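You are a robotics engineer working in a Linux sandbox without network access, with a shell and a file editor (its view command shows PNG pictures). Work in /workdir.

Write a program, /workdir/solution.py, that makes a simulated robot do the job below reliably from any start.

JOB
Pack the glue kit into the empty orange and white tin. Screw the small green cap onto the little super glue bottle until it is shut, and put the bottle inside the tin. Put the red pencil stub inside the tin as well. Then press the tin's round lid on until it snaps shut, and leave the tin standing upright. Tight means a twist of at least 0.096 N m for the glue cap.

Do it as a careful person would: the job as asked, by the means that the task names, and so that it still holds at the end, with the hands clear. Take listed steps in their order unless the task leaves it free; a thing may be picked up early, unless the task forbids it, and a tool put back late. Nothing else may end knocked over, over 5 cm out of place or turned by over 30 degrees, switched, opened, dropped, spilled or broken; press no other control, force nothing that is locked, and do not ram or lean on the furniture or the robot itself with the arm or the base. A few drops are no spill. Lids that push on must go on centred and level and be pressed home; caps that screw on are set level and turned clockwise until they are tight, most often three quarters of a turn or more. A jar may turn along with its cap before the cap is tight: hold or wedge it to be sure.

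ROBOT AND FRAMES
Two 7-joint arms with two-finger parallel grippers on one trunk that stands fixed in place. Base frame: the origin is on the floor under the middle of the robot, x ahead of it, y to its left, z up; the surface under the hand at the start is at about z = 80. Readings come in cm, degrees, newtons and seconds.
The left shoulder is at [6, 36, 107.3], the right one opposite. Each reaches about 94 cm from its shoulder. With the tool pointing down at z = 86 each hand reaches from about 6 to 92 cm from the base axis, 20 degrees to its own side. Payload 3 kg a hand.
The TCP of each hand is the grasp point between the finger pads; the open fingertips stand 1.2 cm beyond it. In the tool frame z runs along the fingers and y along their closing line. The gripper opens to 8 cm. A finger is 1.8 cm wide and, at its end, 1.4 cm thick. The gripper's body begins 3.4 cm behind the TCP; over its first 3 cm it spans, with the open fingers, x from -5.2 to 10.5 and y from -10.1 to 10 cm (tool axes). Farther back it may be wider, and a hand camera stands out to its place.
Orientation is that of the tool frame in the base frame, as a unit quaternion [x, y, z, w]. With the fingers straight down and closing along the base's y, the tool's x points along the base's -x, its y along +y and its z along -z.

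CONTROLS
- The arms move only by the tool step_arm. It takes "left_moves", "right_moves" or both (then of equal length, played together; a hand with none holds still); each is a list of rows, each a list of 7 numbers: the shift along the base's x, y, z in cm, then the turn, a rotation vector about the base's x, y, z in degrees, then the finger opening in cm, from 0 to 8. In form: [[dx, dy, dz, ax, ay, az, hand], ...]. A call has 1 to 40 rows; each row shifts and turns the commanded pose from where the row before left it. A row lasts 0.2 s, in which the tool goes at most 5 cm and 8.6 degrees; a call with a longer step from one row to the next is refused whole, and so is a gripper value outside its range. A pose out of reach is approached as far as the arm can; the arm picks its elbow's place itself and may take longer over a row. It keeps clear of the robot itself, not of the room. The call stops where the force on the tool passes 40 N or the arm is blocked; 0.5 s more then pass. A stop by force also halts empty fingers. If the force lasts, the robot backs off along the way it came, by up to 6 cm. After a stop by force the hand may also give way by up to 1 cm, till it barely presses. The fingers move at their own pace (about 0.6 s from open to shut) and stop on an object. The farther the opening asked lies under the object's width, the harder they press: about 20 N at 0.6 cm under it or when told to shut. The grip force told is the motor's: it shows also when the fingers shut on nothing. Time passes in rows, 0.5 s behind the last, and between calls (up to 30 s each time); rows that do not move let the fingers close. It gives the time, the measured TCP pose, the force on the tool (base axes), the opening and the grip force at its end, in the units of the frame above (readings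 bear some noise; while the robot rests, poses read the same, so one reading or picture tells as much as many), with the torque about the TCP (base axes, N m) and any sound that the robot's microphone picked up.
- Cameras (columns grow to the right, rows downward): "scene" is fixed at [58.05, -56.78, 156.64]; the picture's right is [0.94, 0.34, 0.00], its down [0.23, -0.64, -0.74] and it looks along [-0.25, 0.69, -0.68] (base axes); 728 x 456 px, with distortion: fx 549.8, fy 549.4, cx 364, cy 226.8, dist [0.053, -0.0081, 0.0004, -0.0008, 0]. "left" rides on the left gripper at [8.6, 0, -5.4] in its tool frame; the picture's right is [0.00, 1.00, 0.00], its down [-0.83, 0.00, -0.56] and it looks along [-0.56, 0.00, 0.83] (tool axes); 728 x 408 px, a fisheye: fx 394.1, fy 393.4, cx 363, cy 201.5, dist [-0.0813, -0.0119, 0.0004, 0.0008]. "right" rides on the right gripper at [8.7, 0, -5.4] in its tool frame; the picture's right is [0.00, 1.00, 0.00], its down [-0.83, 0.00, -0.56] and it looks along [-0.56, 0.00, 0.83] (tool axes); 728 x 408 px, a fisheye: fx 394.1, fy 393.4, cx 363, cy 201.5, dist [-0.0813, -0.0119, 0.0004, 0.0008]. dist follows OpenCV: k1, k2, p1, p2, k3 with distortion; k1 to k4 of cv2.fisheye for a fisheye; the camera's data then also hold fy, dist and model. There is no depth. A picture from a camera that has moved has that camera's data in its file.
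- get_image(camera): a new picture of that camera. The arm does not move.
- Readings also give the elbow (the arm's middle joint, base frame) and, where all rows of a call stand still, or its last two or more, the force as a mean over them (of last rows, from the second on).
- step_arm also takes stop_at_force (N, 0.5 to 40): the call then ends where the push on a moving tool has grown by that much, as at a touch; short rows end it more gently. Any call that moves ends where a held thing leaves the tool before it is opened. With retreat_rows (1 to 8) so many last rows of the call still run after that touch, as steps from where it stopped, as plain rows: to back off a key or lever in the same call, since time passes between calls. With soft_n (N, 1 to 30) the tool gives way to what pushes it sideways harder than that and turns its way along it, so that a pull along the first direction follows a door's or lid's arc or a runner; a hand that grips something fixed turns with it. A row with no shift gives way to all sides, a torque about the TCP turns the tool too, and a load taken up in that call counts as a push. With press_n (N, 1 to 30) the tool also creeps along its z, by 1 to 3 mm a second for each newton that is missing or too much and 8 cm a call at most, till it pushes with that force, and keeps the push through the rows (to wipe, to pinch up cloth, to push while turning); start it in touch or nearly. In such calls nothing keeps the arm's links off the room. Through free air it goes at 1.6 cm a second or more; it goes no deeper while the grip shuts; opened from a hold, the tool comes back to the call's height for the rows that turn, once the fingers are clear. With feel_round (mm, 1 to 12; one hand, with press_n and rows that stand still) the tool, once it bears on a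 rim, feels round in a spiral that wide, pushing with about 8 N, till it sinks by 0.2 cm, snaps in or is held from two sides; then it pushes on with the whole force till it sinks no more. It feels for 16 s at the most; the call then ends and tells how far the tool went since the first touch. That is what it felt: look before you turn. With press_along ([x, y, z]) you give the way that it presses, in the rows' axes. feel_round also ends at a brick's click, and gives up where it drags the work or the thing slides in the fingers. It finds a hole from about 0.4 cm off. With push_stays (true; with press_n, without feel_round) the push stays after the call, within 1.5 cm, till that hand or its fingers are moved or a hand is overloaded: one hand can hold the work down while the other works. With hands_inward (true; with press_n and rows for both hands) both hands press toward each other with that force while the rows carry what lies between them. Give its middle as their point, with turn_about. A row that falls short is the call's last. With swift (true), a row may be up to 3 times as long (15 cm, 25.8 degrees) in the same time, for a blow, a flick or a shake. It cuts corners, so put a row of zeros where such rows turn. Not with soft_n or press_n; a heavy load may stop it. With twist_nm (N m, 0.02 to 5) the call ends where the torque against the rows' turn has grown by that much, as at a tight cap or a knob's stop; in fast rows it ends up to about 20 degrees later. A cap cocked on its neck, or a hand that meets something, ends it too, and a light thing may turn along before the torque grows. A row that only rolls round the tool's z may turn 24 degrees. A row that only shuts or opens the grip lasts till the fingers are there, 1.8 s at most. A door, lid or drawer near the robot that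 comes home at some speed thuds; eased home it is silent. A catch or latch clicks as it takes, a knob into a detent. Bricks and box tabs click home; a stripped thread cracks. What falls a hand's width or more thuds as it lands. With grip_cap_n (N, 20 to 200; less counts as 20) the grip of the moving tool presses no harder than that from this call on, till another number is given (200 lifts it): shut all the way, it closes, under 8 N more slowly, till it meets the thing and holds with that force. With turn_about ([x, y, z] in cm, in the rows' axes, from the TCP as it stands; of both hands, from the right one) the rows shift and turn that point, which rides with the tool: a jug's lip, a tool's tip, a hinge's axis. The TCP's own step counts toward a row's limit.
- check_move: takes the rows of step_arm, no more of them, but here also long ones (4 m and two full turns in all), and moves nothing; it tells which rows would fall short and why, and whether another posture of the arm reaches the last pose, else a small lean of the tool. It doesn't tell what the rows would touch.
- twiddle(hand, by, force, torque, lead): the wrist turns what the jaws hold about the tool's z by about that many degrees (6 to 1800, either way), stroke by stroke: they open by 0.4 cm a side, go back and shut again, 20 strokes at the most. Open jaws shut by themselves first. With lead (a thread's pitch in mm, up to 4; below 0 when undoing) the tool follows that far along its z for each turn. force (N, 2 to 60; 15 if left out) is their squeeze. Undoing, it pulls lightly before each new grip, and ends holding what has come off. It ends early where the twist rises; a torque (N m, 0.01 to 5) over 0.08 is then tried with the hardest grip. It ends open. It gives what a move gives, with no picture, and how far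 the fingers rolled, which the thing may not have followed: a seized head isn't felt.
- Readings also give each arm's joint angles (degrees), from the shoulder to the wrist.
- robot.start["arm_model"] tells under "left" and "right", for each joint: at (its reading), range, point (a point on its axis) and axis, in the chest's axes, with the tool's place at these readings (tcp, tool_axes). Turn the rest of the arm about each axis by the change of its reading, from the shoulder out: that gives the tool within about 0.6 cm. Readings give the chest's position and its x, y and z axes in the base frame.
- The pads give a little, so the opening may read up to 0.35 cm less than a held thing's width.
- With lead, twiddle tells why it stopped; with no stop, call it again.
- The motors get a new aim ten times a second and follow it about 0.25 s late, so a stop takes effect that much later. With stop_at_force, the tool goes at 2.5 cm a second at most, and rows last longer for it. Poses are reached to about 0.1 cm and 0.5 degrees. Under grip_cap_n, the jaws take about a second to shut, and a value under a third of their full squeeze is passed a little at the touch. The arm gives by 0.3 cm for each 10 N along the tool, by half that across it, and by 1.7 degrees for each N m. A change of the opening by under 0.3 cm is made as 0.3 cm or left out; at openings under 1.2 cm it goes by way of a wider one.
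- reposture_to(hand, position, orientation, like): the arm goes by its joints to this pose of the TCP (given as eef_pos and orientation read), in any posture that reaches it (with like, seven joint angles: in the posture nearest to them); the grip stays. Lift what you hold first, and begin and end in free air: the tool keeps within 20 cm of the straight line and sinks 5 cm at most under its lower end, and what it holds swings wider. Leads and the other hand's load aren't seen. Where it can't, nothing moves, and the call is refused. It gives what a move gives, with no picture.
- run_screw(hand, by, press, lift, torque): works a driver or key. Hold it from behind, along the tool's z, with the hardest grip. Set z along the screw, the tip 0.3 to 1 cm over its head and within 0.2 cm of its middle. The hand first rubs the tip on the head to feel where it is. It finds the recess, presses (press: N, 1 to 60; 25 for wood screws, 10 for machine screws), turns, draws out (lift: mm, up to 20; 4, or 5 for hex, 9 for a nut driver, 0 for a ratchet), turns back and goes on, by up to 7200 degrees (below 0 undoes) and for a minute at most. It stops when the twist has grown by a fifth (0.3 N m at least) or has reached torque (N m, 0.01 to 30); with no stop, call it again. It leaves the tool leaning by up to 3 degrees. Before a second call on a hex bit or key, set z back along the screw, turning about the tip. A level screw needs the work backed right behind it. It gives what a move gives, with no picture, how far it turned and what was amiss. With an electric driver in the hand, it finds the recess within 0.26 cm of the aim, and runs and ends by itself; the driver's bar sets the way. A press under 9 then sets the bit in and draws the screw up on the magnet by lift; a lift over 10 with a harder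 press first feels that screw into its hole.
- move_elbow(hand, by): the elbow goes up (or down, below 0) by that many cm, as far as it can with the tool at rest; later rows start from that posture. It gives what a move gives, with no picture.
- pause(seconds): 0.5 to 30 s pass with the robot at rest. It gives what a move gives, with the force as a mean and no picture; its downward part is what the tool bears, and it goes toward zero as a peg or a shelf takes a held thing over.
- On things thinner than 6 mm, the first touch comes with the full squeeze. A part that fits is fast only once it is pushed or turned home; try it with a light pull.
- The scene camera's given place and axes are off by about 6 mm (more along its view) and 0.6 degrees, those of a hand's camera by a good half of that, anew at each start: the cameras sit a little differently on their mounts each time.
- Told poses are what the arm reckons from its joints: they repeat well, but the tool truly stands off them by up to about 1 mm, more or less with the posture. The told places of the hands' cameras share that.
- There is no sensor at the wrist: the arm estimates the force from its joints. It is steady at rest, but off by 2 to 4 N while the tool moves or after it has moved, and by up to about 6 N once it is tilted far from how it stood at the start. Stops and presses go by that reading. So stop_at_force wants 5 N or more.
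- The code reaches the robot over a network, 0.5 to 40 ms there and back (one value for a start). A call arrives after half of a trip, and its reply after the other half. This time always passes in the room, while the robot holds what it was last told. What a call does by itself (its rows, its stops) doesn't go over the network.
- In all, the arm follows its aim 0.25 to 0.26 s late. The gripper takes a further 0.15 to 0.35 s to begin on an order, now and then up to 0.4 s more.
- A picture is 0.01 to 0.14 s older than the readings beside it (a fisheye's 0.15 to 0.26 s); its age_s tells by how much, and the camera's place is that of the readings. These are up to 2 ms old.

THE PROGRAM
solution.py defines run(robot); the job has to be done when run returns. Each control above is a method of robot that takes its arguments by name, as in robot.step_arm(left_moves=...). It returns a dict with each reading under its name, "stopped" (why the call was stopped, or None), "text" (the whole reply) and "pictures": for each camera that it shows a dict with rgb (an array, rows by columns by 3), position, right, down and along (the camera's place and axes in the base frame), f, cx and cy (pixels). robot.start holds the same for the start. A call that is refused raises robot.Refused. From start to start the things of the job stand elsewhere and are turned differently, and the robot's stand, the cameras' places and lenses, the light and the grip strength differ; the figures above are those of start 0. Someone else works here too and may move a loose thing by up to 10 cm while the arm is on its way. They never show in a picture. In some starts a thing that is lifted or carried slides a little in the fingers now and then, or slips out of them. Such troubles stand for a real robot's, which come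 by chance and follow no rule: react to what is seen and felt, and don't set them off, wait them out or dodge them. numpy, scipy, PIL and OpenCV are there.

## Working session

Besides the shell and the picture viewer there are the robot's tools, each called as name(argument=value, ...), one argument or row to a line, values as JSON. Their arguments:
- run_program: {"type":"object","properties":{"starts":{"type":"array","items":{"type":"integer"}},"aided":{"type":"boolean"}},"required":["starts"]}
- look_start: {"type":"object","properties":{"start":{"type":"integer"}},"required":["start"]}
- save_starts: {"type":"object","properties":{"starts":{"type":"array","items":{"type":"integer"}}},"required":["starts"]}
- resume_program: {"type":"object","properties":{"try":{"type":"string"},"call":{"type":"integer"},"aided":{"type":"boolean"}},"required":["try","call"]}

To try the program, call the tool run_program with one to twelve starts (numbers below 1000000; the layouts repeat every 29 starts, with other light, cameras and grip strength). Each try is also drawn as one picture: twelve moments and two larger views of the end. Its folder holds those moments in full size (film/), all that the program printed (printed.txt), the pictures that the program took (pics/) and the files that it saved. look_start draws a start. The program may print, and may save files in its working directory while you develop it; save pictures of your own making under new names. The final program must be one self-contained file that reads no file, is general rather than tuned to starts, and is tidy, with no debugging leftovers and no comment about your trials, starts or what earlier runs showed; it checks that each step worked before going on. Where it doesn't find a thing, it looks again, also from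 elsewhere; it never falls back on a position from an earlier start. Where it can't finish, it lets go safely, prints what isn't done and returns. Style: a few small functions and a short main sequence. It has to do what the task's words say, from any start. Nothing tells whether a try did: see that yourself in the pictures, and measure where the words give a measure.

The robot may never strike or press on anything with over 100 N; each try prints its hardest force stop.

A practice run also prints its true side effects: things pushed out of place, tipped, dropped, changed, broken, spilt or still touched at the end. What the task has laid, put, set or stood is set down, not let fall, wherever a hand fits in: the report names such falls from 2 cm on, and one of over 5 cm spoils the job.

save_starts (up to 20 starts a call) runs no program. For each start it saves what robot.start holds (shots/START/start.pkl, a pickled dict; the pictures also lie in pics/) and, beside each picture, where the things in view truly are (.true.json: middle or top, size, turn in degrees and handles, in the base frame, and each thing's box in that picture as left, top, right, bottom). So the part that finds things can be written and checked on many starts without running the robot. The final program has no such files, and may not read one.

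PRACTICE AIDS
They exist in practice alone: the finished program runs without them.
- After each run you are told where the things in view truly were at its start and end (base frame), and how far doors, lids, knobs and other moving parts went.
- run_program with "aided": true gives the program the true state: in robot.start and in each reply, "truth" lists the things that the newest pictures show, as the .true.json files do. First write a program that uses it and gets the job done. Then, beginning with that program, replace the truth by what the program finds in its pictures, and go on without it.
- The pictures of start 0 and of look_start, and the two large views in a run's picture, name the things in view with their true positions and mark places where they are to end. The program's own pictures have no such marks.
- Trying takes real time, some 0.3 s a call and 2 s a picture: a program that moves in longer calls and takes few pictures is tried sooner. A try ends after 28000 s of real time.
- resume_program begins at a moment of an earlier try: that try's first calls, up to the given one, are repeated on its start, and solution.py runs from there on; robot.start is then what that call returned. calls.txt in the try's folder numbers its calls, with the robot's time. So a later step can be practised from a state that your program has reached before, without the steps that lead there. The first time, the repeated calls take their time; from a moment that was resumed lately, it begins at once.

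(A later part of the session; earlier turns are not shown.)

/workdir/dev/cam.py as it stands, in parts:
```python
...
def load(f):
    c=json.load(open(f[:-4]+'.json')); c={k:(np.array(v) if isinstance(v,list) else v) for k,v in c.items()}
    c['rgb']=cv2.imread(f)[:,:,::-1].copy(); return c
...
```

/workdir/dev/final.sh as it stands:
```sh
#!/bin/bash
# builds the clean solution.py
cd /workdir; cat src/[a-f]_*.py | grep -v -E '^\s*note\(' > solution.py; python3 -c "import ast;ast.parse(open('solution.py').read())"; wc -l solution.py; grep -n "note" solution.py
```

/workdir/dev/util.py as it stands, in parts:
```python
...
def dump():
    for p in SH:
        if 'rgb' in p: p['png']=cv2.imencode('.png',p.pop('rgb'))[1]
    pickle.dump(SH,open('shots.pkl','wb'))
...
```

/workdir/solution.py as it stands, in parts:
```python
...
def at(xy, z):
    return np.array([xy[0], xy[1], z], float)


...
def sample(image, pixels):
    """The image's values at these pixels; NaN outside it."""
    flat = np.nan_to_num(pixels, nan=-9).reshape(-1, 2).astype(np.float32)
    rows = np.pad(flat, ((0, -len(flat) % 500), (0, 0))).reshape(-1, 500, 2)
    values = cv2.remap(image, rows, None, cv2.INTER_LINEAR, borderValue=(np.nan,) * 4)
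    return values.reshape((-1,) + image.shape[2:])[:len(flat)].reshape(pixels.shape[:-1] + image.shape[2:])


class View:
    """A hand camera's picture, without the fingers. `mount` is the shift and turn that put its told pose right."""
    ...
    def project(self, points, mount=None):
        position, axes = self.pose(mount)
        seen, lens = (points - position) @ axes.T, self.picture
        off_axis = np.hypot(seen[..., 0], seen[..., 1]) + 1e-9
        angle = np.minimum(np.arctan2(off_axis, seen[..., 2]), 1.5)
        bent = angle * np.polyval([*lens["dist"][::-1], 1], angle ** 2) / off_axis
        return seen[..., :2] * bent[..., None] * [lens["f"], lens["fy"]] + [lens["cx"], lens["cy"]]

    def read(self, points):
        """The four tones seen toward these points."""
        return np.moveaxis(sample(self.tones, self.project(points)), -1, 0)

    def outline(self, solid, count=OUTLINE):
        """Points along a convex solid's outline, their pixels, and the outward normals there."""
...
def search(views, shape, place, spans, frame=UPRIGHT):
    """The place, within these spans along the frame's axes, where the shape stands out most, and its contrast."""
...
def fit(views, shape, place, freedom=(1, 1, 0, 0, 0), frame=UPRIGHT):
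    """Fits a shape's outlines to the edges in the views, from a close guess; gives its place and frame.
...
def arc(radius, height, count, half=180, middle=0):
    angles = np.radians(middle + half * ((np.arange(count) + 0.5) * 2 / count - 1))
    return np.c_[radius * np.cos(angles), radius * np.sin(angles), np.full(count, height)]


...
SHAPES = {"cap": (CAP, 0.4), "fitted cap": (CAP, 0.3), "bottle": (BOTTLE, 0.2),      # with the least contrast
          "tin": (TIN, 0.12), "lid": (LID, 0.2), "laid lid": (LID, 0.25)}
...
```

View /tmp/m.png

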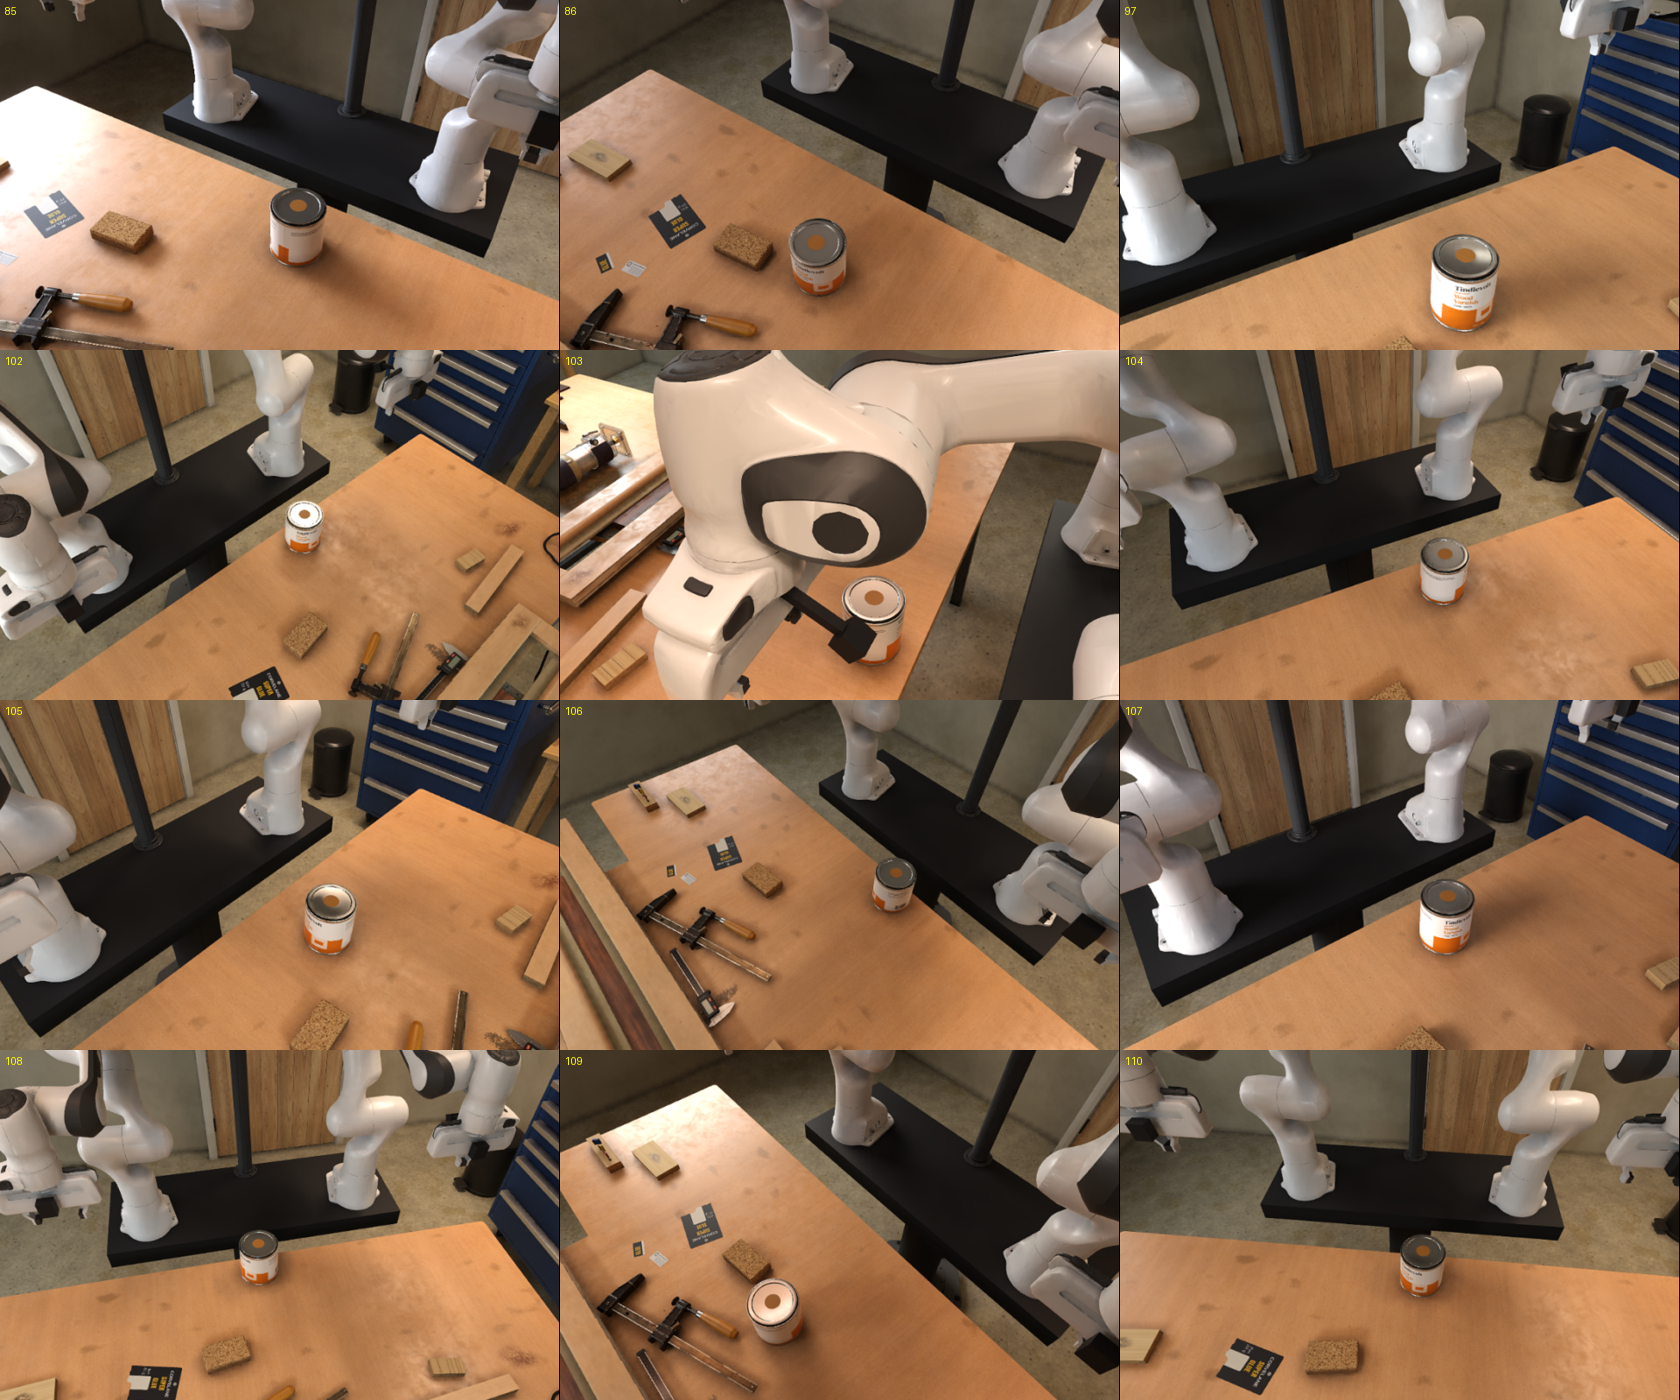

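```bash
cd /workdir && ls runs/073_start108/pics | head -80 | tr '\n' ' '; echo; sed -n 195,260p runs/073_start108/calls.txt | cut -c1-150; cat runs/073_start108/pics/$(ls runs/073_start108/pics | grep json | sed -n 20p)
```

```text
000_left.json 000_left.png 000_right.json 000_right.png 000_scene.json 000_scene.png 003_left.json 003_left.png 005_right.json 005_right.png 009_left.json 009_left.png 011_right.json 011_right.png 015_left.json 015_left.png 017_right.json 017_right.png 022_right.json 022_right.png 026_right.json 026_right.png 030_right.json 030_right.png 035_left.json 035_left.png 037_right.json 037_right.png 041_left.json 041_left.png 043_right.json 043_right.png 047_left.json 047_left.png 049_right.json 049_right.png 054_left.json 054_left.png 058_left.json 058_left.png 062_left.json 062_left.png 072_left.json 072_left.png 077_left.json 077_left.png 093_left.json 093_left.png 103_left.json 103_left.png 106_left.json 106_left.png 110_left.json 110_left.png 115_left.json 115_left.png 132_left.json 132_left.png 139_left.json 139_left.png 145_left.json 145_left.png 148_left.json 148_left.png 177_left.json 177_left.png 182_left.json 182_left.png 190_left.json 190_left.png 195_left.json 195_left.png 197_right.json 197_right.png 200_left.json 200_left.png 202_right.json 202_right.png 206_left.json 206_left.png 
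195 264.9 s step_arm
196 267.4 s step_arm
197 268.3 s step_arm
198 269.4 s step_arm
199 270.5 s step_arm
200 273.2 s step_arm
201 276.1 s step_arm
202 277.1 s pause
203 277.2 s get_image
204 278.2 s pause
205 278.2 s get_image
206 281.9 s step_arm
207 282.9 s pause
208 282.9 s get_image
209 284.0 s pause
210 284.0 s get_image
211 287.9 s step_arm
212 288.9 s pause
213 288.9 s get_image
214 290.0 s pause
215 290.0 s get_image
216 294.9 s step_arm
217 296.0 s pause
218 296.0 s get_image
219 297.1 s pause
220 297.1 s get_image
221 301.8 s step_arm
222 302.8 s pause
223 302.9 s get_image
224 303.9 s pause
225 303.9 s get_image
226 308.3 s step_arm
227 312.4 s step_arm
228 313.4 s pause
229 313.5 s get_image
230 314.5 s step_arm
231 319.3 s step_arm
232 320.4 s pause
233 320.4 s get_image
234 321.4 s pause
235 321.4 s get_image
236 325.9 s step_arm
237 326.9 s pause
238 326.9 s get_image
239 328.0 s pause
240 328.0 s get_image
241 333.4 s step_arm
242 334.5 s pause
243 334.5 s get_image
244 335.6 s pause
245 335.6 s get_image
246 340.5 s step_arm
247 342.2 s step_arm
248 343.2 s pause
249 343.2 s get_image
250 346.2 s step_arm
251 347.2 s pause
252 347.2 s get_image
253 350.2 s step_arm
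254 351.2 s pause
255 351.2 s get_image
256 352.3 s step_arm
257 356.7 s step_arm
258 357.4 s step_arm
259 358.4 s pause
260 358.4 s get_image
{"position": [43.67, 25.62, 100.24], "right": [0.898, 0.44, 0.0046], "down": [0.3603, -0.7412, 0.5663], "along": [0.2526, -0.5069, -0.8242], "f": 394.1, "cx": 363.0, "cy": 201.5, "fy": 393.4, "dist": [-0.0813, -0.0119, 0.0004, 0.0008], "model": "fisheye", "age_s": 0.176}
```

```bash
cd /workdir && python3 - <<'E'
from PIL import Image, ImageDraw
import glob, json
S=[85,86,97,102,103,104,105,106,107,108,109,110]
ims=[]
for s in S:
    c=[]
    for j in sorted(glob.glob(f'runs/073_start{s}/pics/*.json')):
        d=json.load(open(j))
        if d.get('model')=='fisheye' and d['along'][2]<-0.99: c.append(j)
    f=c[-1][:-5]+'.png'
    im=Image.open(f).convert('RGB').crop((364-170,204-170,364+170,204+170)).resize((420,420))
    im=im.point(lambda v:int(255*(v/255)**0.65))
    ImageDraw.Draw(im).text((5,5),f"{s} {f.split('/')[-1]} n={len(c)}",fill=(255,255,0)); ims.append(im)
w,h=ims[0].size
M=Image.new('RGB',(w*4,h*3))
for i,im in enumerate(ims): M.paste(im,((i%4)*w,(i//4)*h))
M.save('/tmp/m.png')
E
```

```text
(no output)
```

View /tmp/m.png

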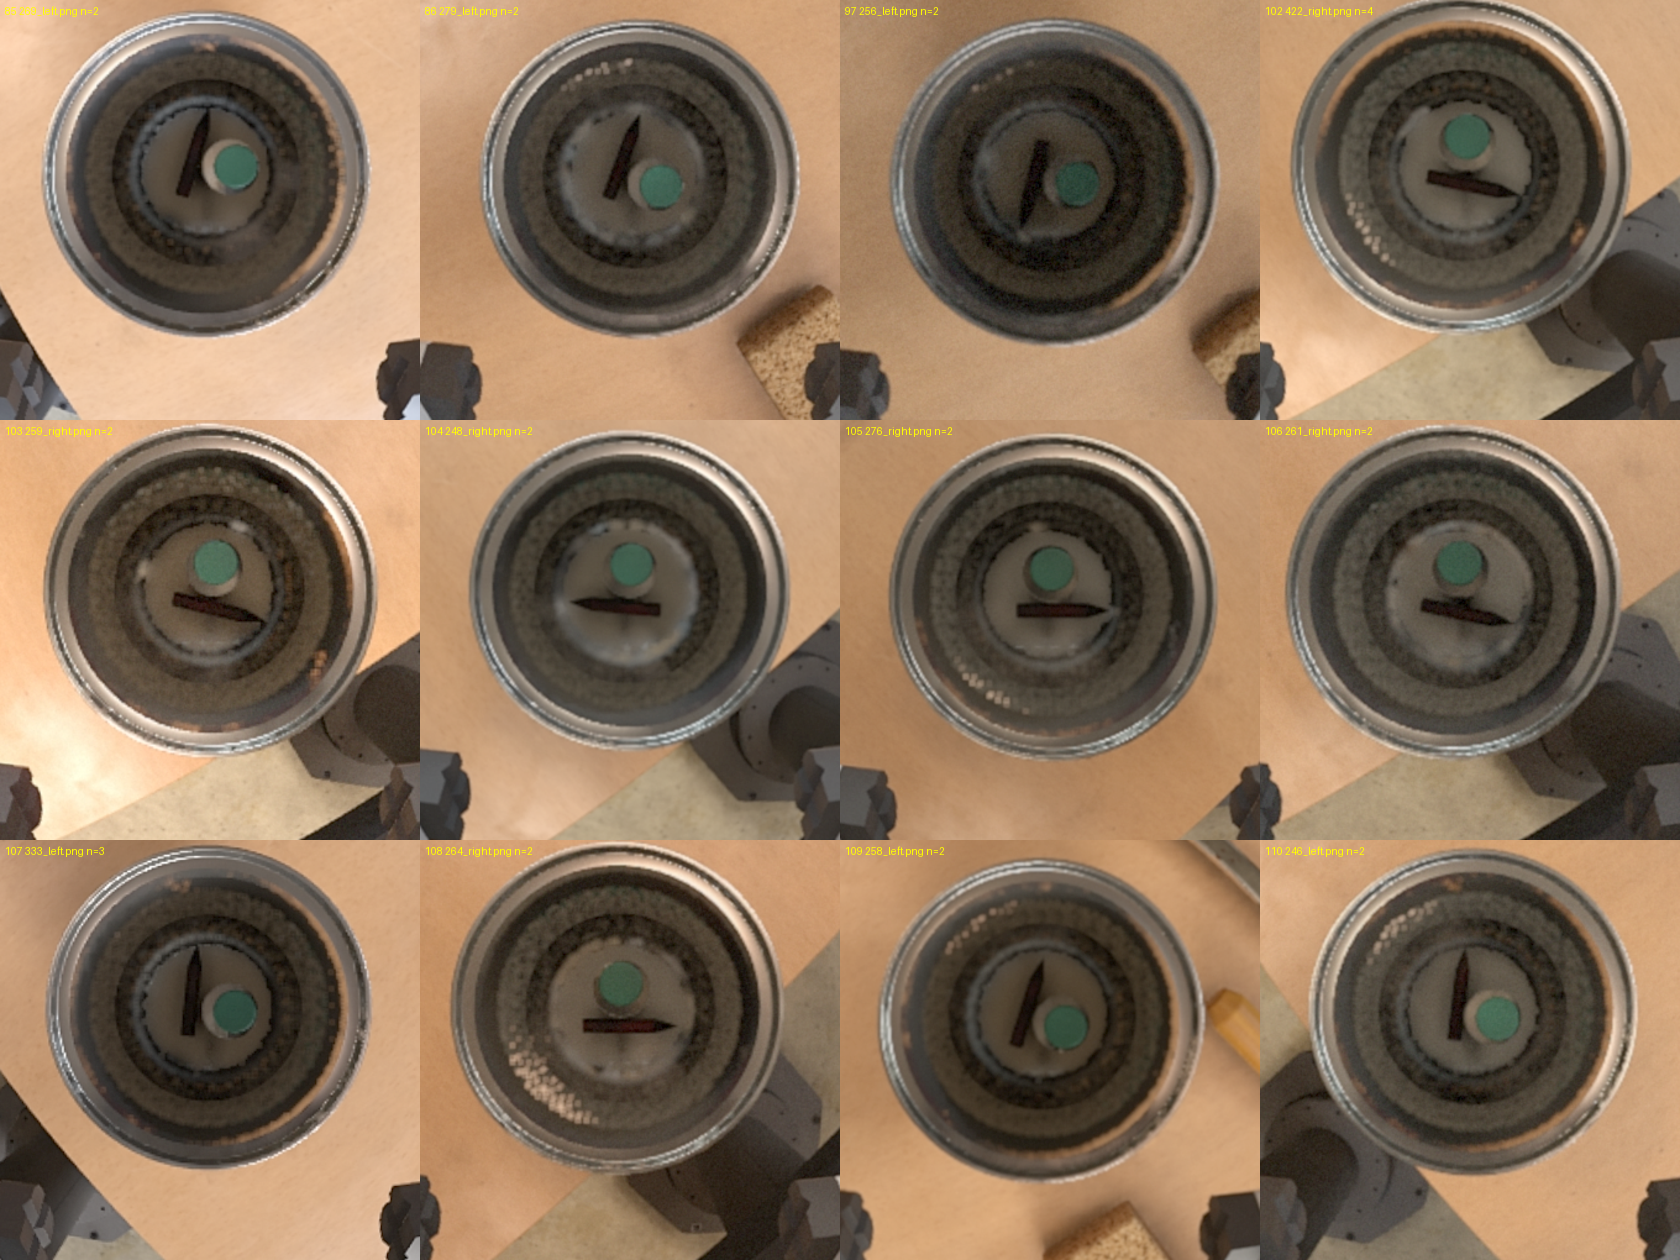

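View /workdir/runs/073_start108/film.png

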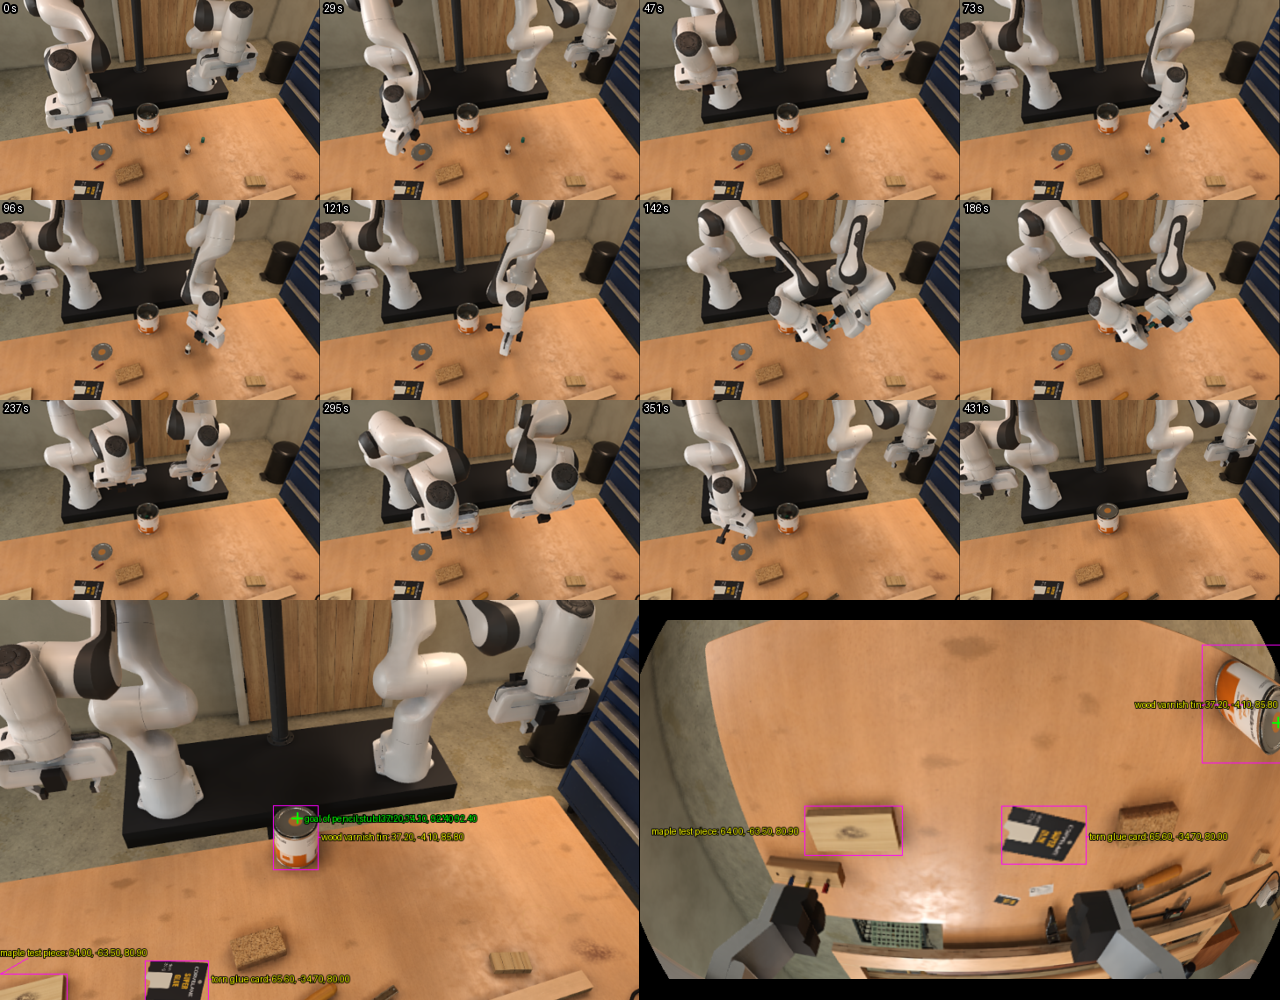

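```bash
cd /workdir && cp solution.py dev/clean_073.py && mkdir -p dev/src_073 && cp src/*.py dev/src_073/ && cat > dev/intin.py <<'E'
import glob, json, sys, pickle, os
import numpy as np, cv2
from PIL import Image
sys.path.insert(0,'/workdir')
import solution as S
out=[]
for d in sorted(glob.glob('runs/0[3-7]*_start*')):
    js=[]
    for j in sorted(glob.glob(d+'/pics/*.json')):
        if j.endswith('.true.json'): continue
        m=json.load(open(j))
        if isinstance(m,dict) and m.get('model')=='fisheye' and m['along'][2]<-0.99 and 102<m['position'][2]<112: js.append((j,m))
    for k,(j,m) in enumerate(js):
        pic={**m,'rgb':np.array(Image.open(j[:-5]+'.png').convert('RGB'))}
        for key in ('position','right','down','along'): pic[key]=np.array(pic[key])
        v=S.View(pic,np.zeros(6),[])
        guess=S.at(pic['position'],80)
        shape,least=S.SHAPES['tin']
        place,c=S.search([v],shape,guess,(2.5,2.5,0))
        if c<least: continue
        place=S.fit([v],shape,place)[0]
        out.append(dict(j=j,k=k,n=len(js),pic=pic,tin=place))
pickle.dump(out,open('/tmp/intin.pkl','wb'))
print(len(out))
E
time python3 dev/intin.py
```

```text
230
real	0m45.752s
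user	0m35.605s
sys	0m5.723s
```

```bash
cd /workdir && cat > dev/intin2.py <<'E'
import pickle, sys, numpy as np, cv2
sys.path.insert(0,'/workdir')
import solution as S
D=pickle.load(open('/tmp/intin.pkl','rb'))
rows=[]
for d in D:
    v=S.View(d['pic'],np.zeros(6),[])
    mouth=np.zeros(v.rgb.shape[:2],np.uint8)
    cv2.fillPoly(mouth,[np.int32(v.outline(S.arc(4.3,11.3,36)+d['tin'])[1])],1)
    floor=np.zeros(v.rgb.shape[:2],np.uint8)
    cv2.fillPoly(floor,[np.int32(v.outline(S.arc(4.0,0.3,36)+d['tin'])[1])],1)
    T=v.tones
    old=int(np.sum(T[mouth>0,S.RED]>0.4)); g=int(np.sum(T[mouth>0,S.GREEN]>0.4))
    med=np.median(T[floor>0],0)
    red=cv2.GaussianBlur(T[...,S.RED],(0,0),1.5)-med[S.RED]
    dark=med[S.LIGHT]-T[...,S.LIGHT]
    a=int(np.sum((red[mouth>0]>0.25)))
    b=int(np.sum((red[floor>0]>0.15)&(dark[floor>0]>0.3)))
    c=int(np.sum((red[floor>0]>0.25)))
    rows.append((d['j'].replace('runs/','').replace('/pics',''),d['k'],d['n'],old,g,a,b,c,round(float(med[S.RED]),2),round(float(med[S.LIGHT]),2)))
first=[r for r in rows if r[1]==0]; last=[r for r in rows if r[1]==r[2]-1 and r[2]>1]; mid=[r for r in rows if 0<r[1]<r[2]-1]
print(len(first),len(last),len(mid))
print('first: most');[print(r) for r in sorted(first,key=lambda r:-r[6])[:8]]
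print('first: most a');[print(r) for r in sorted(first,key=lambda r:-r[5])[:6]]
print('last: least');[print(r) for r in sorted(last,key=lambda r:r[3])[:14]]
print('last: least b');[print(r) for r in sorted(last,key=lambda r:r[6])[:6]]
print('mid');[print(r) for r in mid]
print('green least',sorted(r[4] for r in rows)[:10])
E
python3 dev/intin2.py
```

```text
102 101 27
first: most
('035_start3/199_left.json', 0, 2, 58, 1052, 219, 79, 0, -0.07, -1.11)
('035_start43/217_left.json', 0, 2, 0, 957, 0, 50, 0, -0.05, -0.91)
('073_start97/209_left.json', 0, 2, 8, 1173, 6, 50, 0, -0.04, -1.15)
('049_start70/201_left.json', 0, 2, 11, 1196, 22, 28, 0, -0.06, -1.06)
('037_start90/197_left.json', 0, 2, 0, 961, 0, 25, 0, -0.07, -1.0)
('033_start60/385_left.json', 0, 3, 1, 9, 0, 22, 0, -0.03, -1.15)
('049_start56/239_left.json', 0, 2, 0, 1111, 0, 21, 0, -0.04, -0.78)
('040_start72/229_left.json', 0, 2, 6, 977, 6, 12, 0, -0.05, -1.16)
first: most a
('035_start3/199_left.json', 0, 2, 58, 1052, 219, 79, 0, -0.07, -1.11)
('049_start70/201_left.json', 0, 2, 11, 1196, 22, 28, 0, -0.06, -1.06)
('034_start66/285_left.json', 0, 5, 7, 9, 13, 4, 0, -0.01, -1.05)
('040_start72/229_left.json', 0, 2, 6, 977, 6, 12, 0, -0.05, -1.16)
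('073_start97/209_left.json', 0, 2, 8, 1173, 6, 50, 0, -0.04, -1.15)
('034_start64/293_left.json', 0, 5, 0, 6, 5, 0, 0, -0.01, -0.88)
last: least
('033_start59/460_left.json', 1, 2, 0, 0, 0, 0, 0, -0.03, -0.91)
('033_start60/479_left.json', 2, 3, 0, 1, 0, 41, 0, -0.03, -1.12)
('033_start61/508_left.json', 4, 5, 0, 0, 0, 0, 0, -0.04, -0.93)
('033_start63/470_left.json', 4, 5, 0, 0, 0, 0, 0, 0.01, -0.57)
('041_start16/297_left.json', 1, 2, 0, 1074, 0, 0, 0, -0.04, -1.07)
('073_start107/333_left.json', 2, 3, 0, 985, 45, 288, 45, -0.03, -1.36)
('039_start93/286_left.json', 2, 3, 3, 977, 102, 411, 102, -0.02, -1.05)
('041_start26/460_left.json', 4, 5, 15, 984, 155, 411, 155, -0.01, -0.91)
('072_start78/266_right.json', 1, 2, 44, 1083, 267, 561, 267, -0.04, -1.25)
('034_start64/466_left.json', 4, 5, 50, 929, 206, 460, 206, -0.02, -1.11)
('048_start49/269_right.json', 1, 2, 50, 1017, 234, 481, 234, -0.03, -1.07)
('049_start27/259_left.json', 1, 2, 53, 1023, 263, 486, 263, -0.03, -1.18)
('037_start34/220_left.json', 1, 2, 54, 1027, 219, 467, 219, -0.02, -0.94)
('048_start52/326_left.json', 2, 3, 54, 1032, 266, 536, 264, -0.03, -1.05)
last: least b
('033_start59/460_left.json', 1, 2, 0, 0, 0, 0, 0, -0.03, -0.91)
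('033_start61/508_left.json', 4, 5, 0, 0, 0, 0, 0, -0.04, -0.93)
('033_start63/470_left.json', 4, 5, 0, 0, 0, 0, 0, 0.01, -0.57)
('041_start16/297_left.json', 1, 2, 0, 1074, 0, 0, 0, -0.04, -1.07)
('033_start60/479_left.json', 2, 3, 0, 1, 0, 41, 0, -0.03, -1.12)
('073_start107/333_left.json', 2, 3, 0, 985, 45, 288, 45, -0.03, -1.36)
mid
('033_start60/432_left.json', 1, 3, 2, 3, 0, 19, 0, -0.03, -1.1)
('033_start61/343_left.json', 1, 5, 0, 0, 0, 0, 0, -0.04, -0.98)
('033_start61/404_left.json', 2, 5, 0, 0, 0, 8, 0, -0.04, -0.96)
('033_start61/456_left.json', 3, 5, 0, 0, 0, 0, 0, -0.04, -0.95)
('033_start63/325_left.json', 1, 5, 0, 0, 0, 0, 0, 0.01, -0.61)
('033_start63/373_left.json', 2, 5, 0, 0, 0, 0, 0, 0.01, -0.6)
('033_start63/423_left.json', 3, 5, 0, 0, 0, 0, 0, 0.01, -0.59)
('034_start64/329_left.json', 1, 5, 0, 963, 0, 8, 0, -0.02, -0.94)
('034_start64/381_left.json', 2, 5, 1, 940, 0, 1, 0, -0.01, -0.94)
('034_start64/433_left.json', 3, 5, 33, 931, 107, 369, 98, -0.02, -1.13)
('034_start66/361_left.json', 1, 5, 0, 4, 0, 2, 0, -0.03, -1.08)
('034_start66/393_left.json', 2, 5, 2, 968, 0, 0, 0, -0.03, -1.08)
('034_start66/442_left.json', 3, 5, 7, 979, 8, 0, 0, -0.03, -1.09)
('035_start12/237_left.json', 1, 3, 2, 1092, 121, 388, 116, -0.04, -1.03)
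('037_start89/256_left.json', 1, 3, 21, 996, 194, 360, 194, -0.04, -1.24)
('039_start119/300_right.json', 1, 3, 36, 1049, 322, 567, 322, -0.03, -0.94)
('039_start93/252_right.json', 1, 3, 1, 1027, 64, 341, 64, -0.03, -0.94)
('040_start35/271_left.json', 1, 3, 0, 938, 0, 0, 0, -0.0, -0.79)
('041_start19/362_left.json', 1, 3, 22, 1001, 163, 346, 163, -0.02, -0.97)
('041_start26/350_left.json', 1, 5, 0, 966, 0, 0, 0, -0.01, -0.78)
('041_start26/401_left.json', 2, 5, 0, 970, 0, 0, 0, -0.01, -0.79)
('041_start26/428_left.json', 3, 5, 17, 981, 159, 418, 159, -0.01, -0.91)
('048_start52/293_left.json', 1, 3, 7, 1047, 131, 477, 131, -0.03, -1.03)
('072_start52/290_left.json', 1, 3, 34, 1044, 190, 451, 190, -0.03, -1.02)
('073_start102/340_left.json', 1, 4, 0, 1060, 0, 0, 0, -0.03, -0.89)
('073_start102/393_left.json', 2, 4, 0, 1067, 0, 0, 0, -0.03, -0.88)
('073_start107/300_right.json', 1, 3, 5, 1009, 54, 294, 44, -0.03, -1.34)
green least [0, 0, 0, 0, 0, 0, 0, 0, 0, 0]
```

```bash
cd /workdir && cat > dev/intin3.py <<'E'
import pickle, sys, numpy as np, cv2
from PIL import Image, ImageDraw
sys.path.insert(0,'/workdir')
import solution as S
D=pickle.load(open('/tmp/intin.pkl','rb'))
V=[S.View(d['pic'],np.zeros(6),[]) for d in D]
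for tone,name in ((S.RED,'red'),(S.GREEN,'green')):
  for R in (4.0,4.6,5.0):
    lv=[]
    for d,v in zip(D,V):
        steps=np.arange(-R,R,0.1)
        g=np.stack(np.meshgrid(steps,steps,[0.5]),-1).reshape(-1,3); g=g[np.hypot(g[:,0],g[:,1])<R]
        t=S.sample(cv2.GaussianBlur(v.tones[...,tone],(0,0),1.5),v.project(g+d['tin']))
        t=np.sort(t-np.median(t))
        lv.append((round(float(t[-100]),2),d['j'][5:].replace('/pics','')))
    lv.sort()
    a=np.array([x[0] for x in lv]); 
    k=np.argmax(np.diff(a)*((a[:-1]>0.03)&(a[:-1]<0.3)))
    print(name,R,'gap',lv[max(0,k-3):k+1],'|',lv[k+1:k+5],'median pos',np.median(a[k+1:]))
sel=['041_start16/pics/297','035_start3/pics/199','073_start107/pics/333','040_start35/pics/271','049_start73']
ims=[]
for d in D:
    if any(s in d['j'] for s in sel):
        im=Image.fromarray(d['pic']['rgb']).crop((364-170,204-170,364+170,204+170)).point(lambda v:int(255*(v/255)**0.65))
        ImageDraw.Draw(im).text((5,5),d['j'][5:],fill=(255,255,0)); ims.append(im)
M=Image.new('RGB',(340*3,340*((len(ims)+2)//3)))
for i,im in enumerate(ims): M.paste(im,((i%3)*340,(i//3)*340))
M.save('/tmp/m.png')
E
python3 dev/intin3.py
```

```text
red 4.0 gap [(0.11, '035_start43/217_left.json'), (0.11, '049_start70/201_left.json'), (0.12, '037_start90/197_left.json'), (0.13, '035_start3/199_left.json')] | [(0.16, '073_start107/300_right.json'), (0.17, '073_start107/333_left.json'), (0.19, '039_start93/252_right.json'), (0.2, '034_start64/433_left.json')] median pos 0.305
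red 4.6 gap [(0.12, '037_start90/197_left.json'), (0.12, '040_start72/229_left.json'), (0.13, '049_start70/201_left.json'), (0.14, '073_start97/209_left.json')] | [(0.17, '073_start107/300_right.json'), (0.17, '073_start107/333_left.json'), (0.18, '039_start93/252_right.json'), (0.19, '034_start64/433_left.json')] median pos 0.3
red 5.0 gap [(0.13, '034_start66/442_left.json'), (0.14, '040_start72/229_left.json'), (0.14, '049_start70/201_left.json'), (0.15, '073_start97/209_left.json')] | [(0.17, '073_start107/300_right.json'), (0.17, '073_start107/333_left.json'), (0.18, '039_start93/252_right.json'), (0.2, '034_start64/433_left.json')] median pos 0.3
green 4.0 gap [(0.07, '033_start63/373_left.json'), (0.07, '034_start64/293_left.json'), (0.1, '034_start66/285_left.json'), (0.11, '034_start66/361_left.json')] | [(0.82, '072_start74/222_left.json'), (0.9, '048_start26/317_right.json'), (0.92, '037_start34/178_left.json'), (0.92, '039_start96/271_right.json')] median pos 1.08
green 4.6 gap [(0.1, '033_start60/479_left.json'), (0.1, '034_start64/293_left.json'), (0.12, '034_start66/285_left.json'), (0.12, '034_start66/361_left.json')] | [(0.9, '048_start26/317_right.json'), (0.92, '037_start34/178_left.json'), (0.92, '039_start96/271_right.json'), (0.94, '041_start18/214_left.json')] median pos 1.09
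green 5.0 gap [(0.12, '033_start60/432_left.json'), (0.12, '034_start64/293_left.json'), (0.13, '034_start66/285_left.json'), (0.13, '034_start66/361_left.json')] | [(0.9, '048_start26/317_right.json'), (0.92, '037_start34/178_left.json'), (0.92, '039_start96/271_right.json'), (0.94, '037_start34/220_left.json')] median pos 1.09
```

View /tmp/m.png

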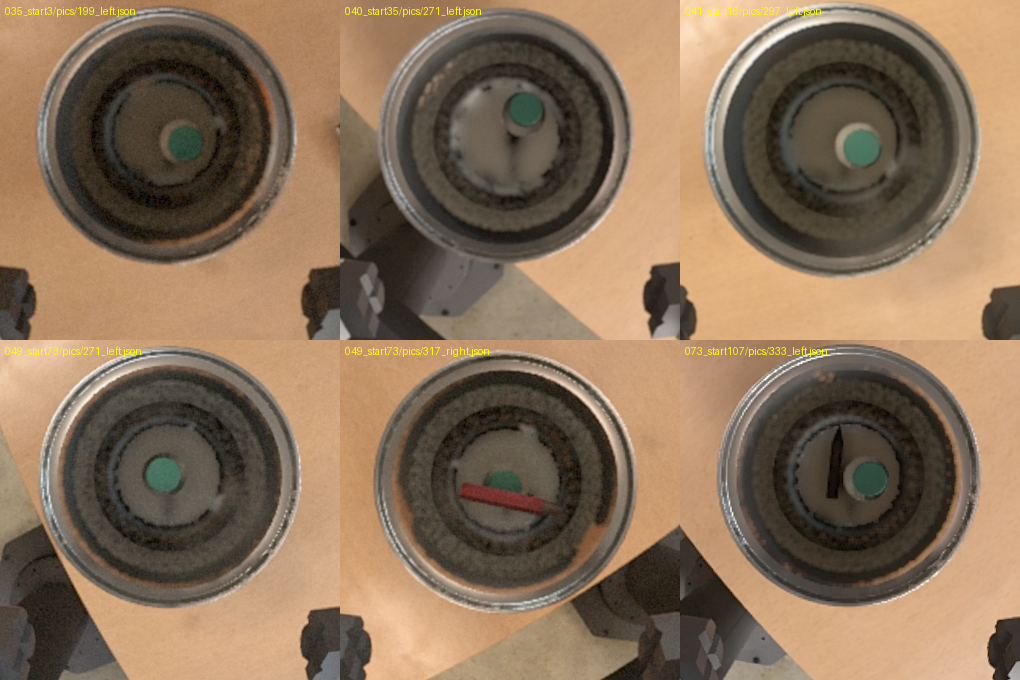

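```bash
cd /workdir && cat > dev/intin4.py <<'E'
import pickle, sys, numpy as np, cv2
sys.path.insert(0,'/workdir')
import solution as S
D=pickle.load(open('/tmp/intin.pkl','rb'))
V=[S.View(d['pic'],np.zeros(6),[]) for d in D]
def floor(v,tin,R):
    m=np.zeros(v.rgb.shape[:2],np.uint8)
    cv2.fillPoly(m,[np.int32(v.outline(S.arc(R,0.3,36)+tin)[1])],1); return m>0
lab=[]
for d,v in zip(D,V):
    t=cv2.GaussianBlur(v.tones[...,S.RED],(0,0),1.5)[floor(v,d['tin'],4.0)]
    lab.append(np.sum(t>np.median(t)+0.25)>20)
lab=np.array(lab); print(lab.sum(),(~lab).sum())
for R in (4.0,4.5,5.0):
  F=[floor(v,d['tin'],R) for d,v in zip(D,V)]
  for sg in (1.5,2.0,2.5,3.0):
    B=[cv2.GaussianBlur(v.tones,(0,0),sg)[f] for v,f in zip(V,F)]
    s=''
    for k in (1,20,60):
        a=np.array([np.sort(b[:,S.RED]-np.median(b[:,S.RED]))[-k] for b in B])
        g=np.array([np.sort(b[:,S.GREEN]-np.median(b[:,S.GREEN]))[-k] for b in B])
        s+=f' | k{k} red {a[~lab].max():.3f} {a[lab].min():.3f} x{a[lab].min()/a[~lab].max():.2f} green {g[g<0.4].max():.2f} {g[g>0.4].min():.2f}'
    print(R,sg,s)
E
python3 dev/intin4.py
```

```text
106 124
4.0 1.5  | k1 red 0.231 0.285 x1.23 green 0.21 0.97 | k20 red 0.183 0.263 x1.44 green 0.15 0.96 | k60 red 0.158 0.235 x1.49 green 0.13 0.95
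4.0 2.0  | k1 red 0.190 0.263 x1.38 green 0.17 0.96 | k20 red 0.171 0.249 x1.46 green 0.13 0.95 | k60 red 0.145 0.220 x1.52 green 0.11 0.94
4.0 2.5  | k1 red 0.177 0.248 x1.40 green 0.15 0.94 | k20 red 0.160 0.225 x1.40 green 0.12 0.94 | k60 red 0.137 0.206 x1.50 green 0.10 0.93
4.0 3.0  | k1 red 0.163 0.225 x1.38 green 0.13 0.93 | k20 red 0.149 0.202 x1.35 green 0.11 0.93 | k60 red 0.133 0.188 x1.41 green 0.10 0.92
4.5 1.5  | k1 red 0.447 0.282 x0.63 green 0.26 0.97 | k20 red 0.359 0.261 x0.73 green 0.17 0.96 | k60 red 0.266 0.224 x0.84 green 0.15 0.95
4.5 2.0  | k1 red 0.379 0.261 x0.69 green 0.21 0.96 | k20 red 0.302 0.238 x0.79 green 0.15 0.95 | k60 red 0.236 0.209 x0.89 green 0.13 0.94
4.5 2.5  | k1 red 0.326 0.246 x0.75 green 0.17 0.94 | k20 red 0.257 0.213 x0.83 green 0.14 0.94 | k60 red 0.206 0.194 x0.94 green 0.11 0.93
4.5 3.0  | k1 red 0.286 0.213 x0.74 green 0.14 0.93 | k20 red 0.228 0.190 x0.84 green 0.12 0.93 | k60 red 0.189 0.176 x0.93 green 0.11 0.92
5.0 1.5  | k1 red 0.451 0.281 x0.62 green 0.27 0.97 | k20 red 0.373 0.252 x0.68 green 0.20 0.96 | k60 red 0.305 0.213 x0.70 green 0.17 0.95
5.0 2.0  | k1 red 0.383 0.261 x0.68 green 0.21 0.95 | k20 red 0.322 0.227 x0.70 green 0.17 0.95 | k60 red 0.268 0.198 x0.74 green 0.14 0.94
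5.0 2.5  | k1 red 0.330 0.235 x0.71 green 0.18 0.94 | k20 red 0.281 0.202 x0.72 green 0.14 0.94 | k60 red 0.231 0.183 x0.79 green 0.13 0.93
5.0 3.0  | k1 red 0.288 0.201 x0.70 green 0.15 0.93 | k20 red 0.251 0.179 x0.71 green 0.13 0.93 | k60 red 0.206 0.164 x0.80 green 0.12 0.91
```

```bash
cd /workdir && grep -n -A22 "def in_tin" src/e_bench.py
```

```text
126:    def in_tin(self, tone):
127-        """Looks straight down into the tin; tells whether something of this tone lies in it."""
128-        def ease(hand):
129-            return min(self.spare_reach(hand, self.where["tin"]), 8) - 0.02 * dist(self.place(hand), self.where["tin"])
130-
131-        hand = max(HANDS, key=ease)
132-        yaw = self.outward(hand, self.where["tin"]) - SIDE[hand] * 90
133-        self.park(OTHER[hand])
134-        self.rise(hand, TRAVEL)
135-        self.opening[hand] = 8.0
136-        self.move(hand, at(self.where["tin"] + 4.75 * heading(yaw), TRAVEL + 1), yaw, -30.0)
137-        view = self.look(hand)
138-        self.where["tin"] = self.sight([view], "tin", 2.5)
139-        mouth = np.zeros(view.rgb.shape[:2], np.uint8)
140-        cv2.fillPoly(mouth, [np.int32(view.outline(arc(4.3, 11.3, 36) + self.where["tin"])[1])], 1)
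141-        return np.sum(view.tones[mouth > 0, tone] > 0.4) > 40
```

```bash
cd /workdir && python3 - <<'E'
p='src/e_bench.py'
s=open(p).read()
old='''        mouth = np.zeros(view.rgb.shape[:2], np.uint8)
        cv2.fillPoly(mouth, [np.int32(view.outline(arc(4.3, 11.3, 36) + self.where["tin"])[1])], 1)
        return np.sum(view.tones[mouth > 0, tone] > 0.4) > 40
'''
new='''        floor = np.zeros(view.rgb.shape[:2], np.uint8)
        cv2.fillPoly(floor, [np.int32(view.outline(arc(4.0, 0.3, 36) + self.where["tin"])[1])], 1)
        tones = cv2.GaussianBlur(view.tones[..., tone], (0, 0), 2.0)[floor > 0]
        return np.sum(tones > np.nanmedian(tones) + 0.19) > 60
'''
assert s.count(old)==1
s=s.replace(old,new).replace("tells whether something of this tone lies in it.","tells whether something of this tone stands out from its floor.")
open(p,'w').write(s)
E
dev/final.sh; diff dev/clean_073.py solution.py; awk 'length>120' solution.py | wc -l; python3 -m pyflakes solution.py 2>&1 | head
```

```text
1253 solution.py
648c648
<         """Looks straight down into the tin; tells whether something of this tone lies in it."""
---
>         """Looks straight down into the tin; tells whether something of this tone stands out from its floor."""
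660,662c660,663
<         mouth = np.zeros(view.rgb.shape[:2], np.uint8)
<         cv2.fillPoly(mouth, [np.int32(view.outline(arc(4.3, 11.3, 36) + self.where["tin"])[1])], 1)
<         return np.sum(view.tones[mouth > 0, tone] > 0.4) > 40
---
>         floor = np.zeros(view.rgb.shape[:2], np.uint8)
>         cv2.fillPoly(floor, [np.int32(view.outline(arc(4.0, 0.3, 36) + self.where["tin"])[1])], 1)
>         tones = cv2.GaussianBlur(view.tones[..., tone], (0, 0), 2.0)[floor > 0]
>         return np.sum(tones > np.nanmedian(tones) + 0.19) > 60
0
python3.13: No module named pyflakes
```

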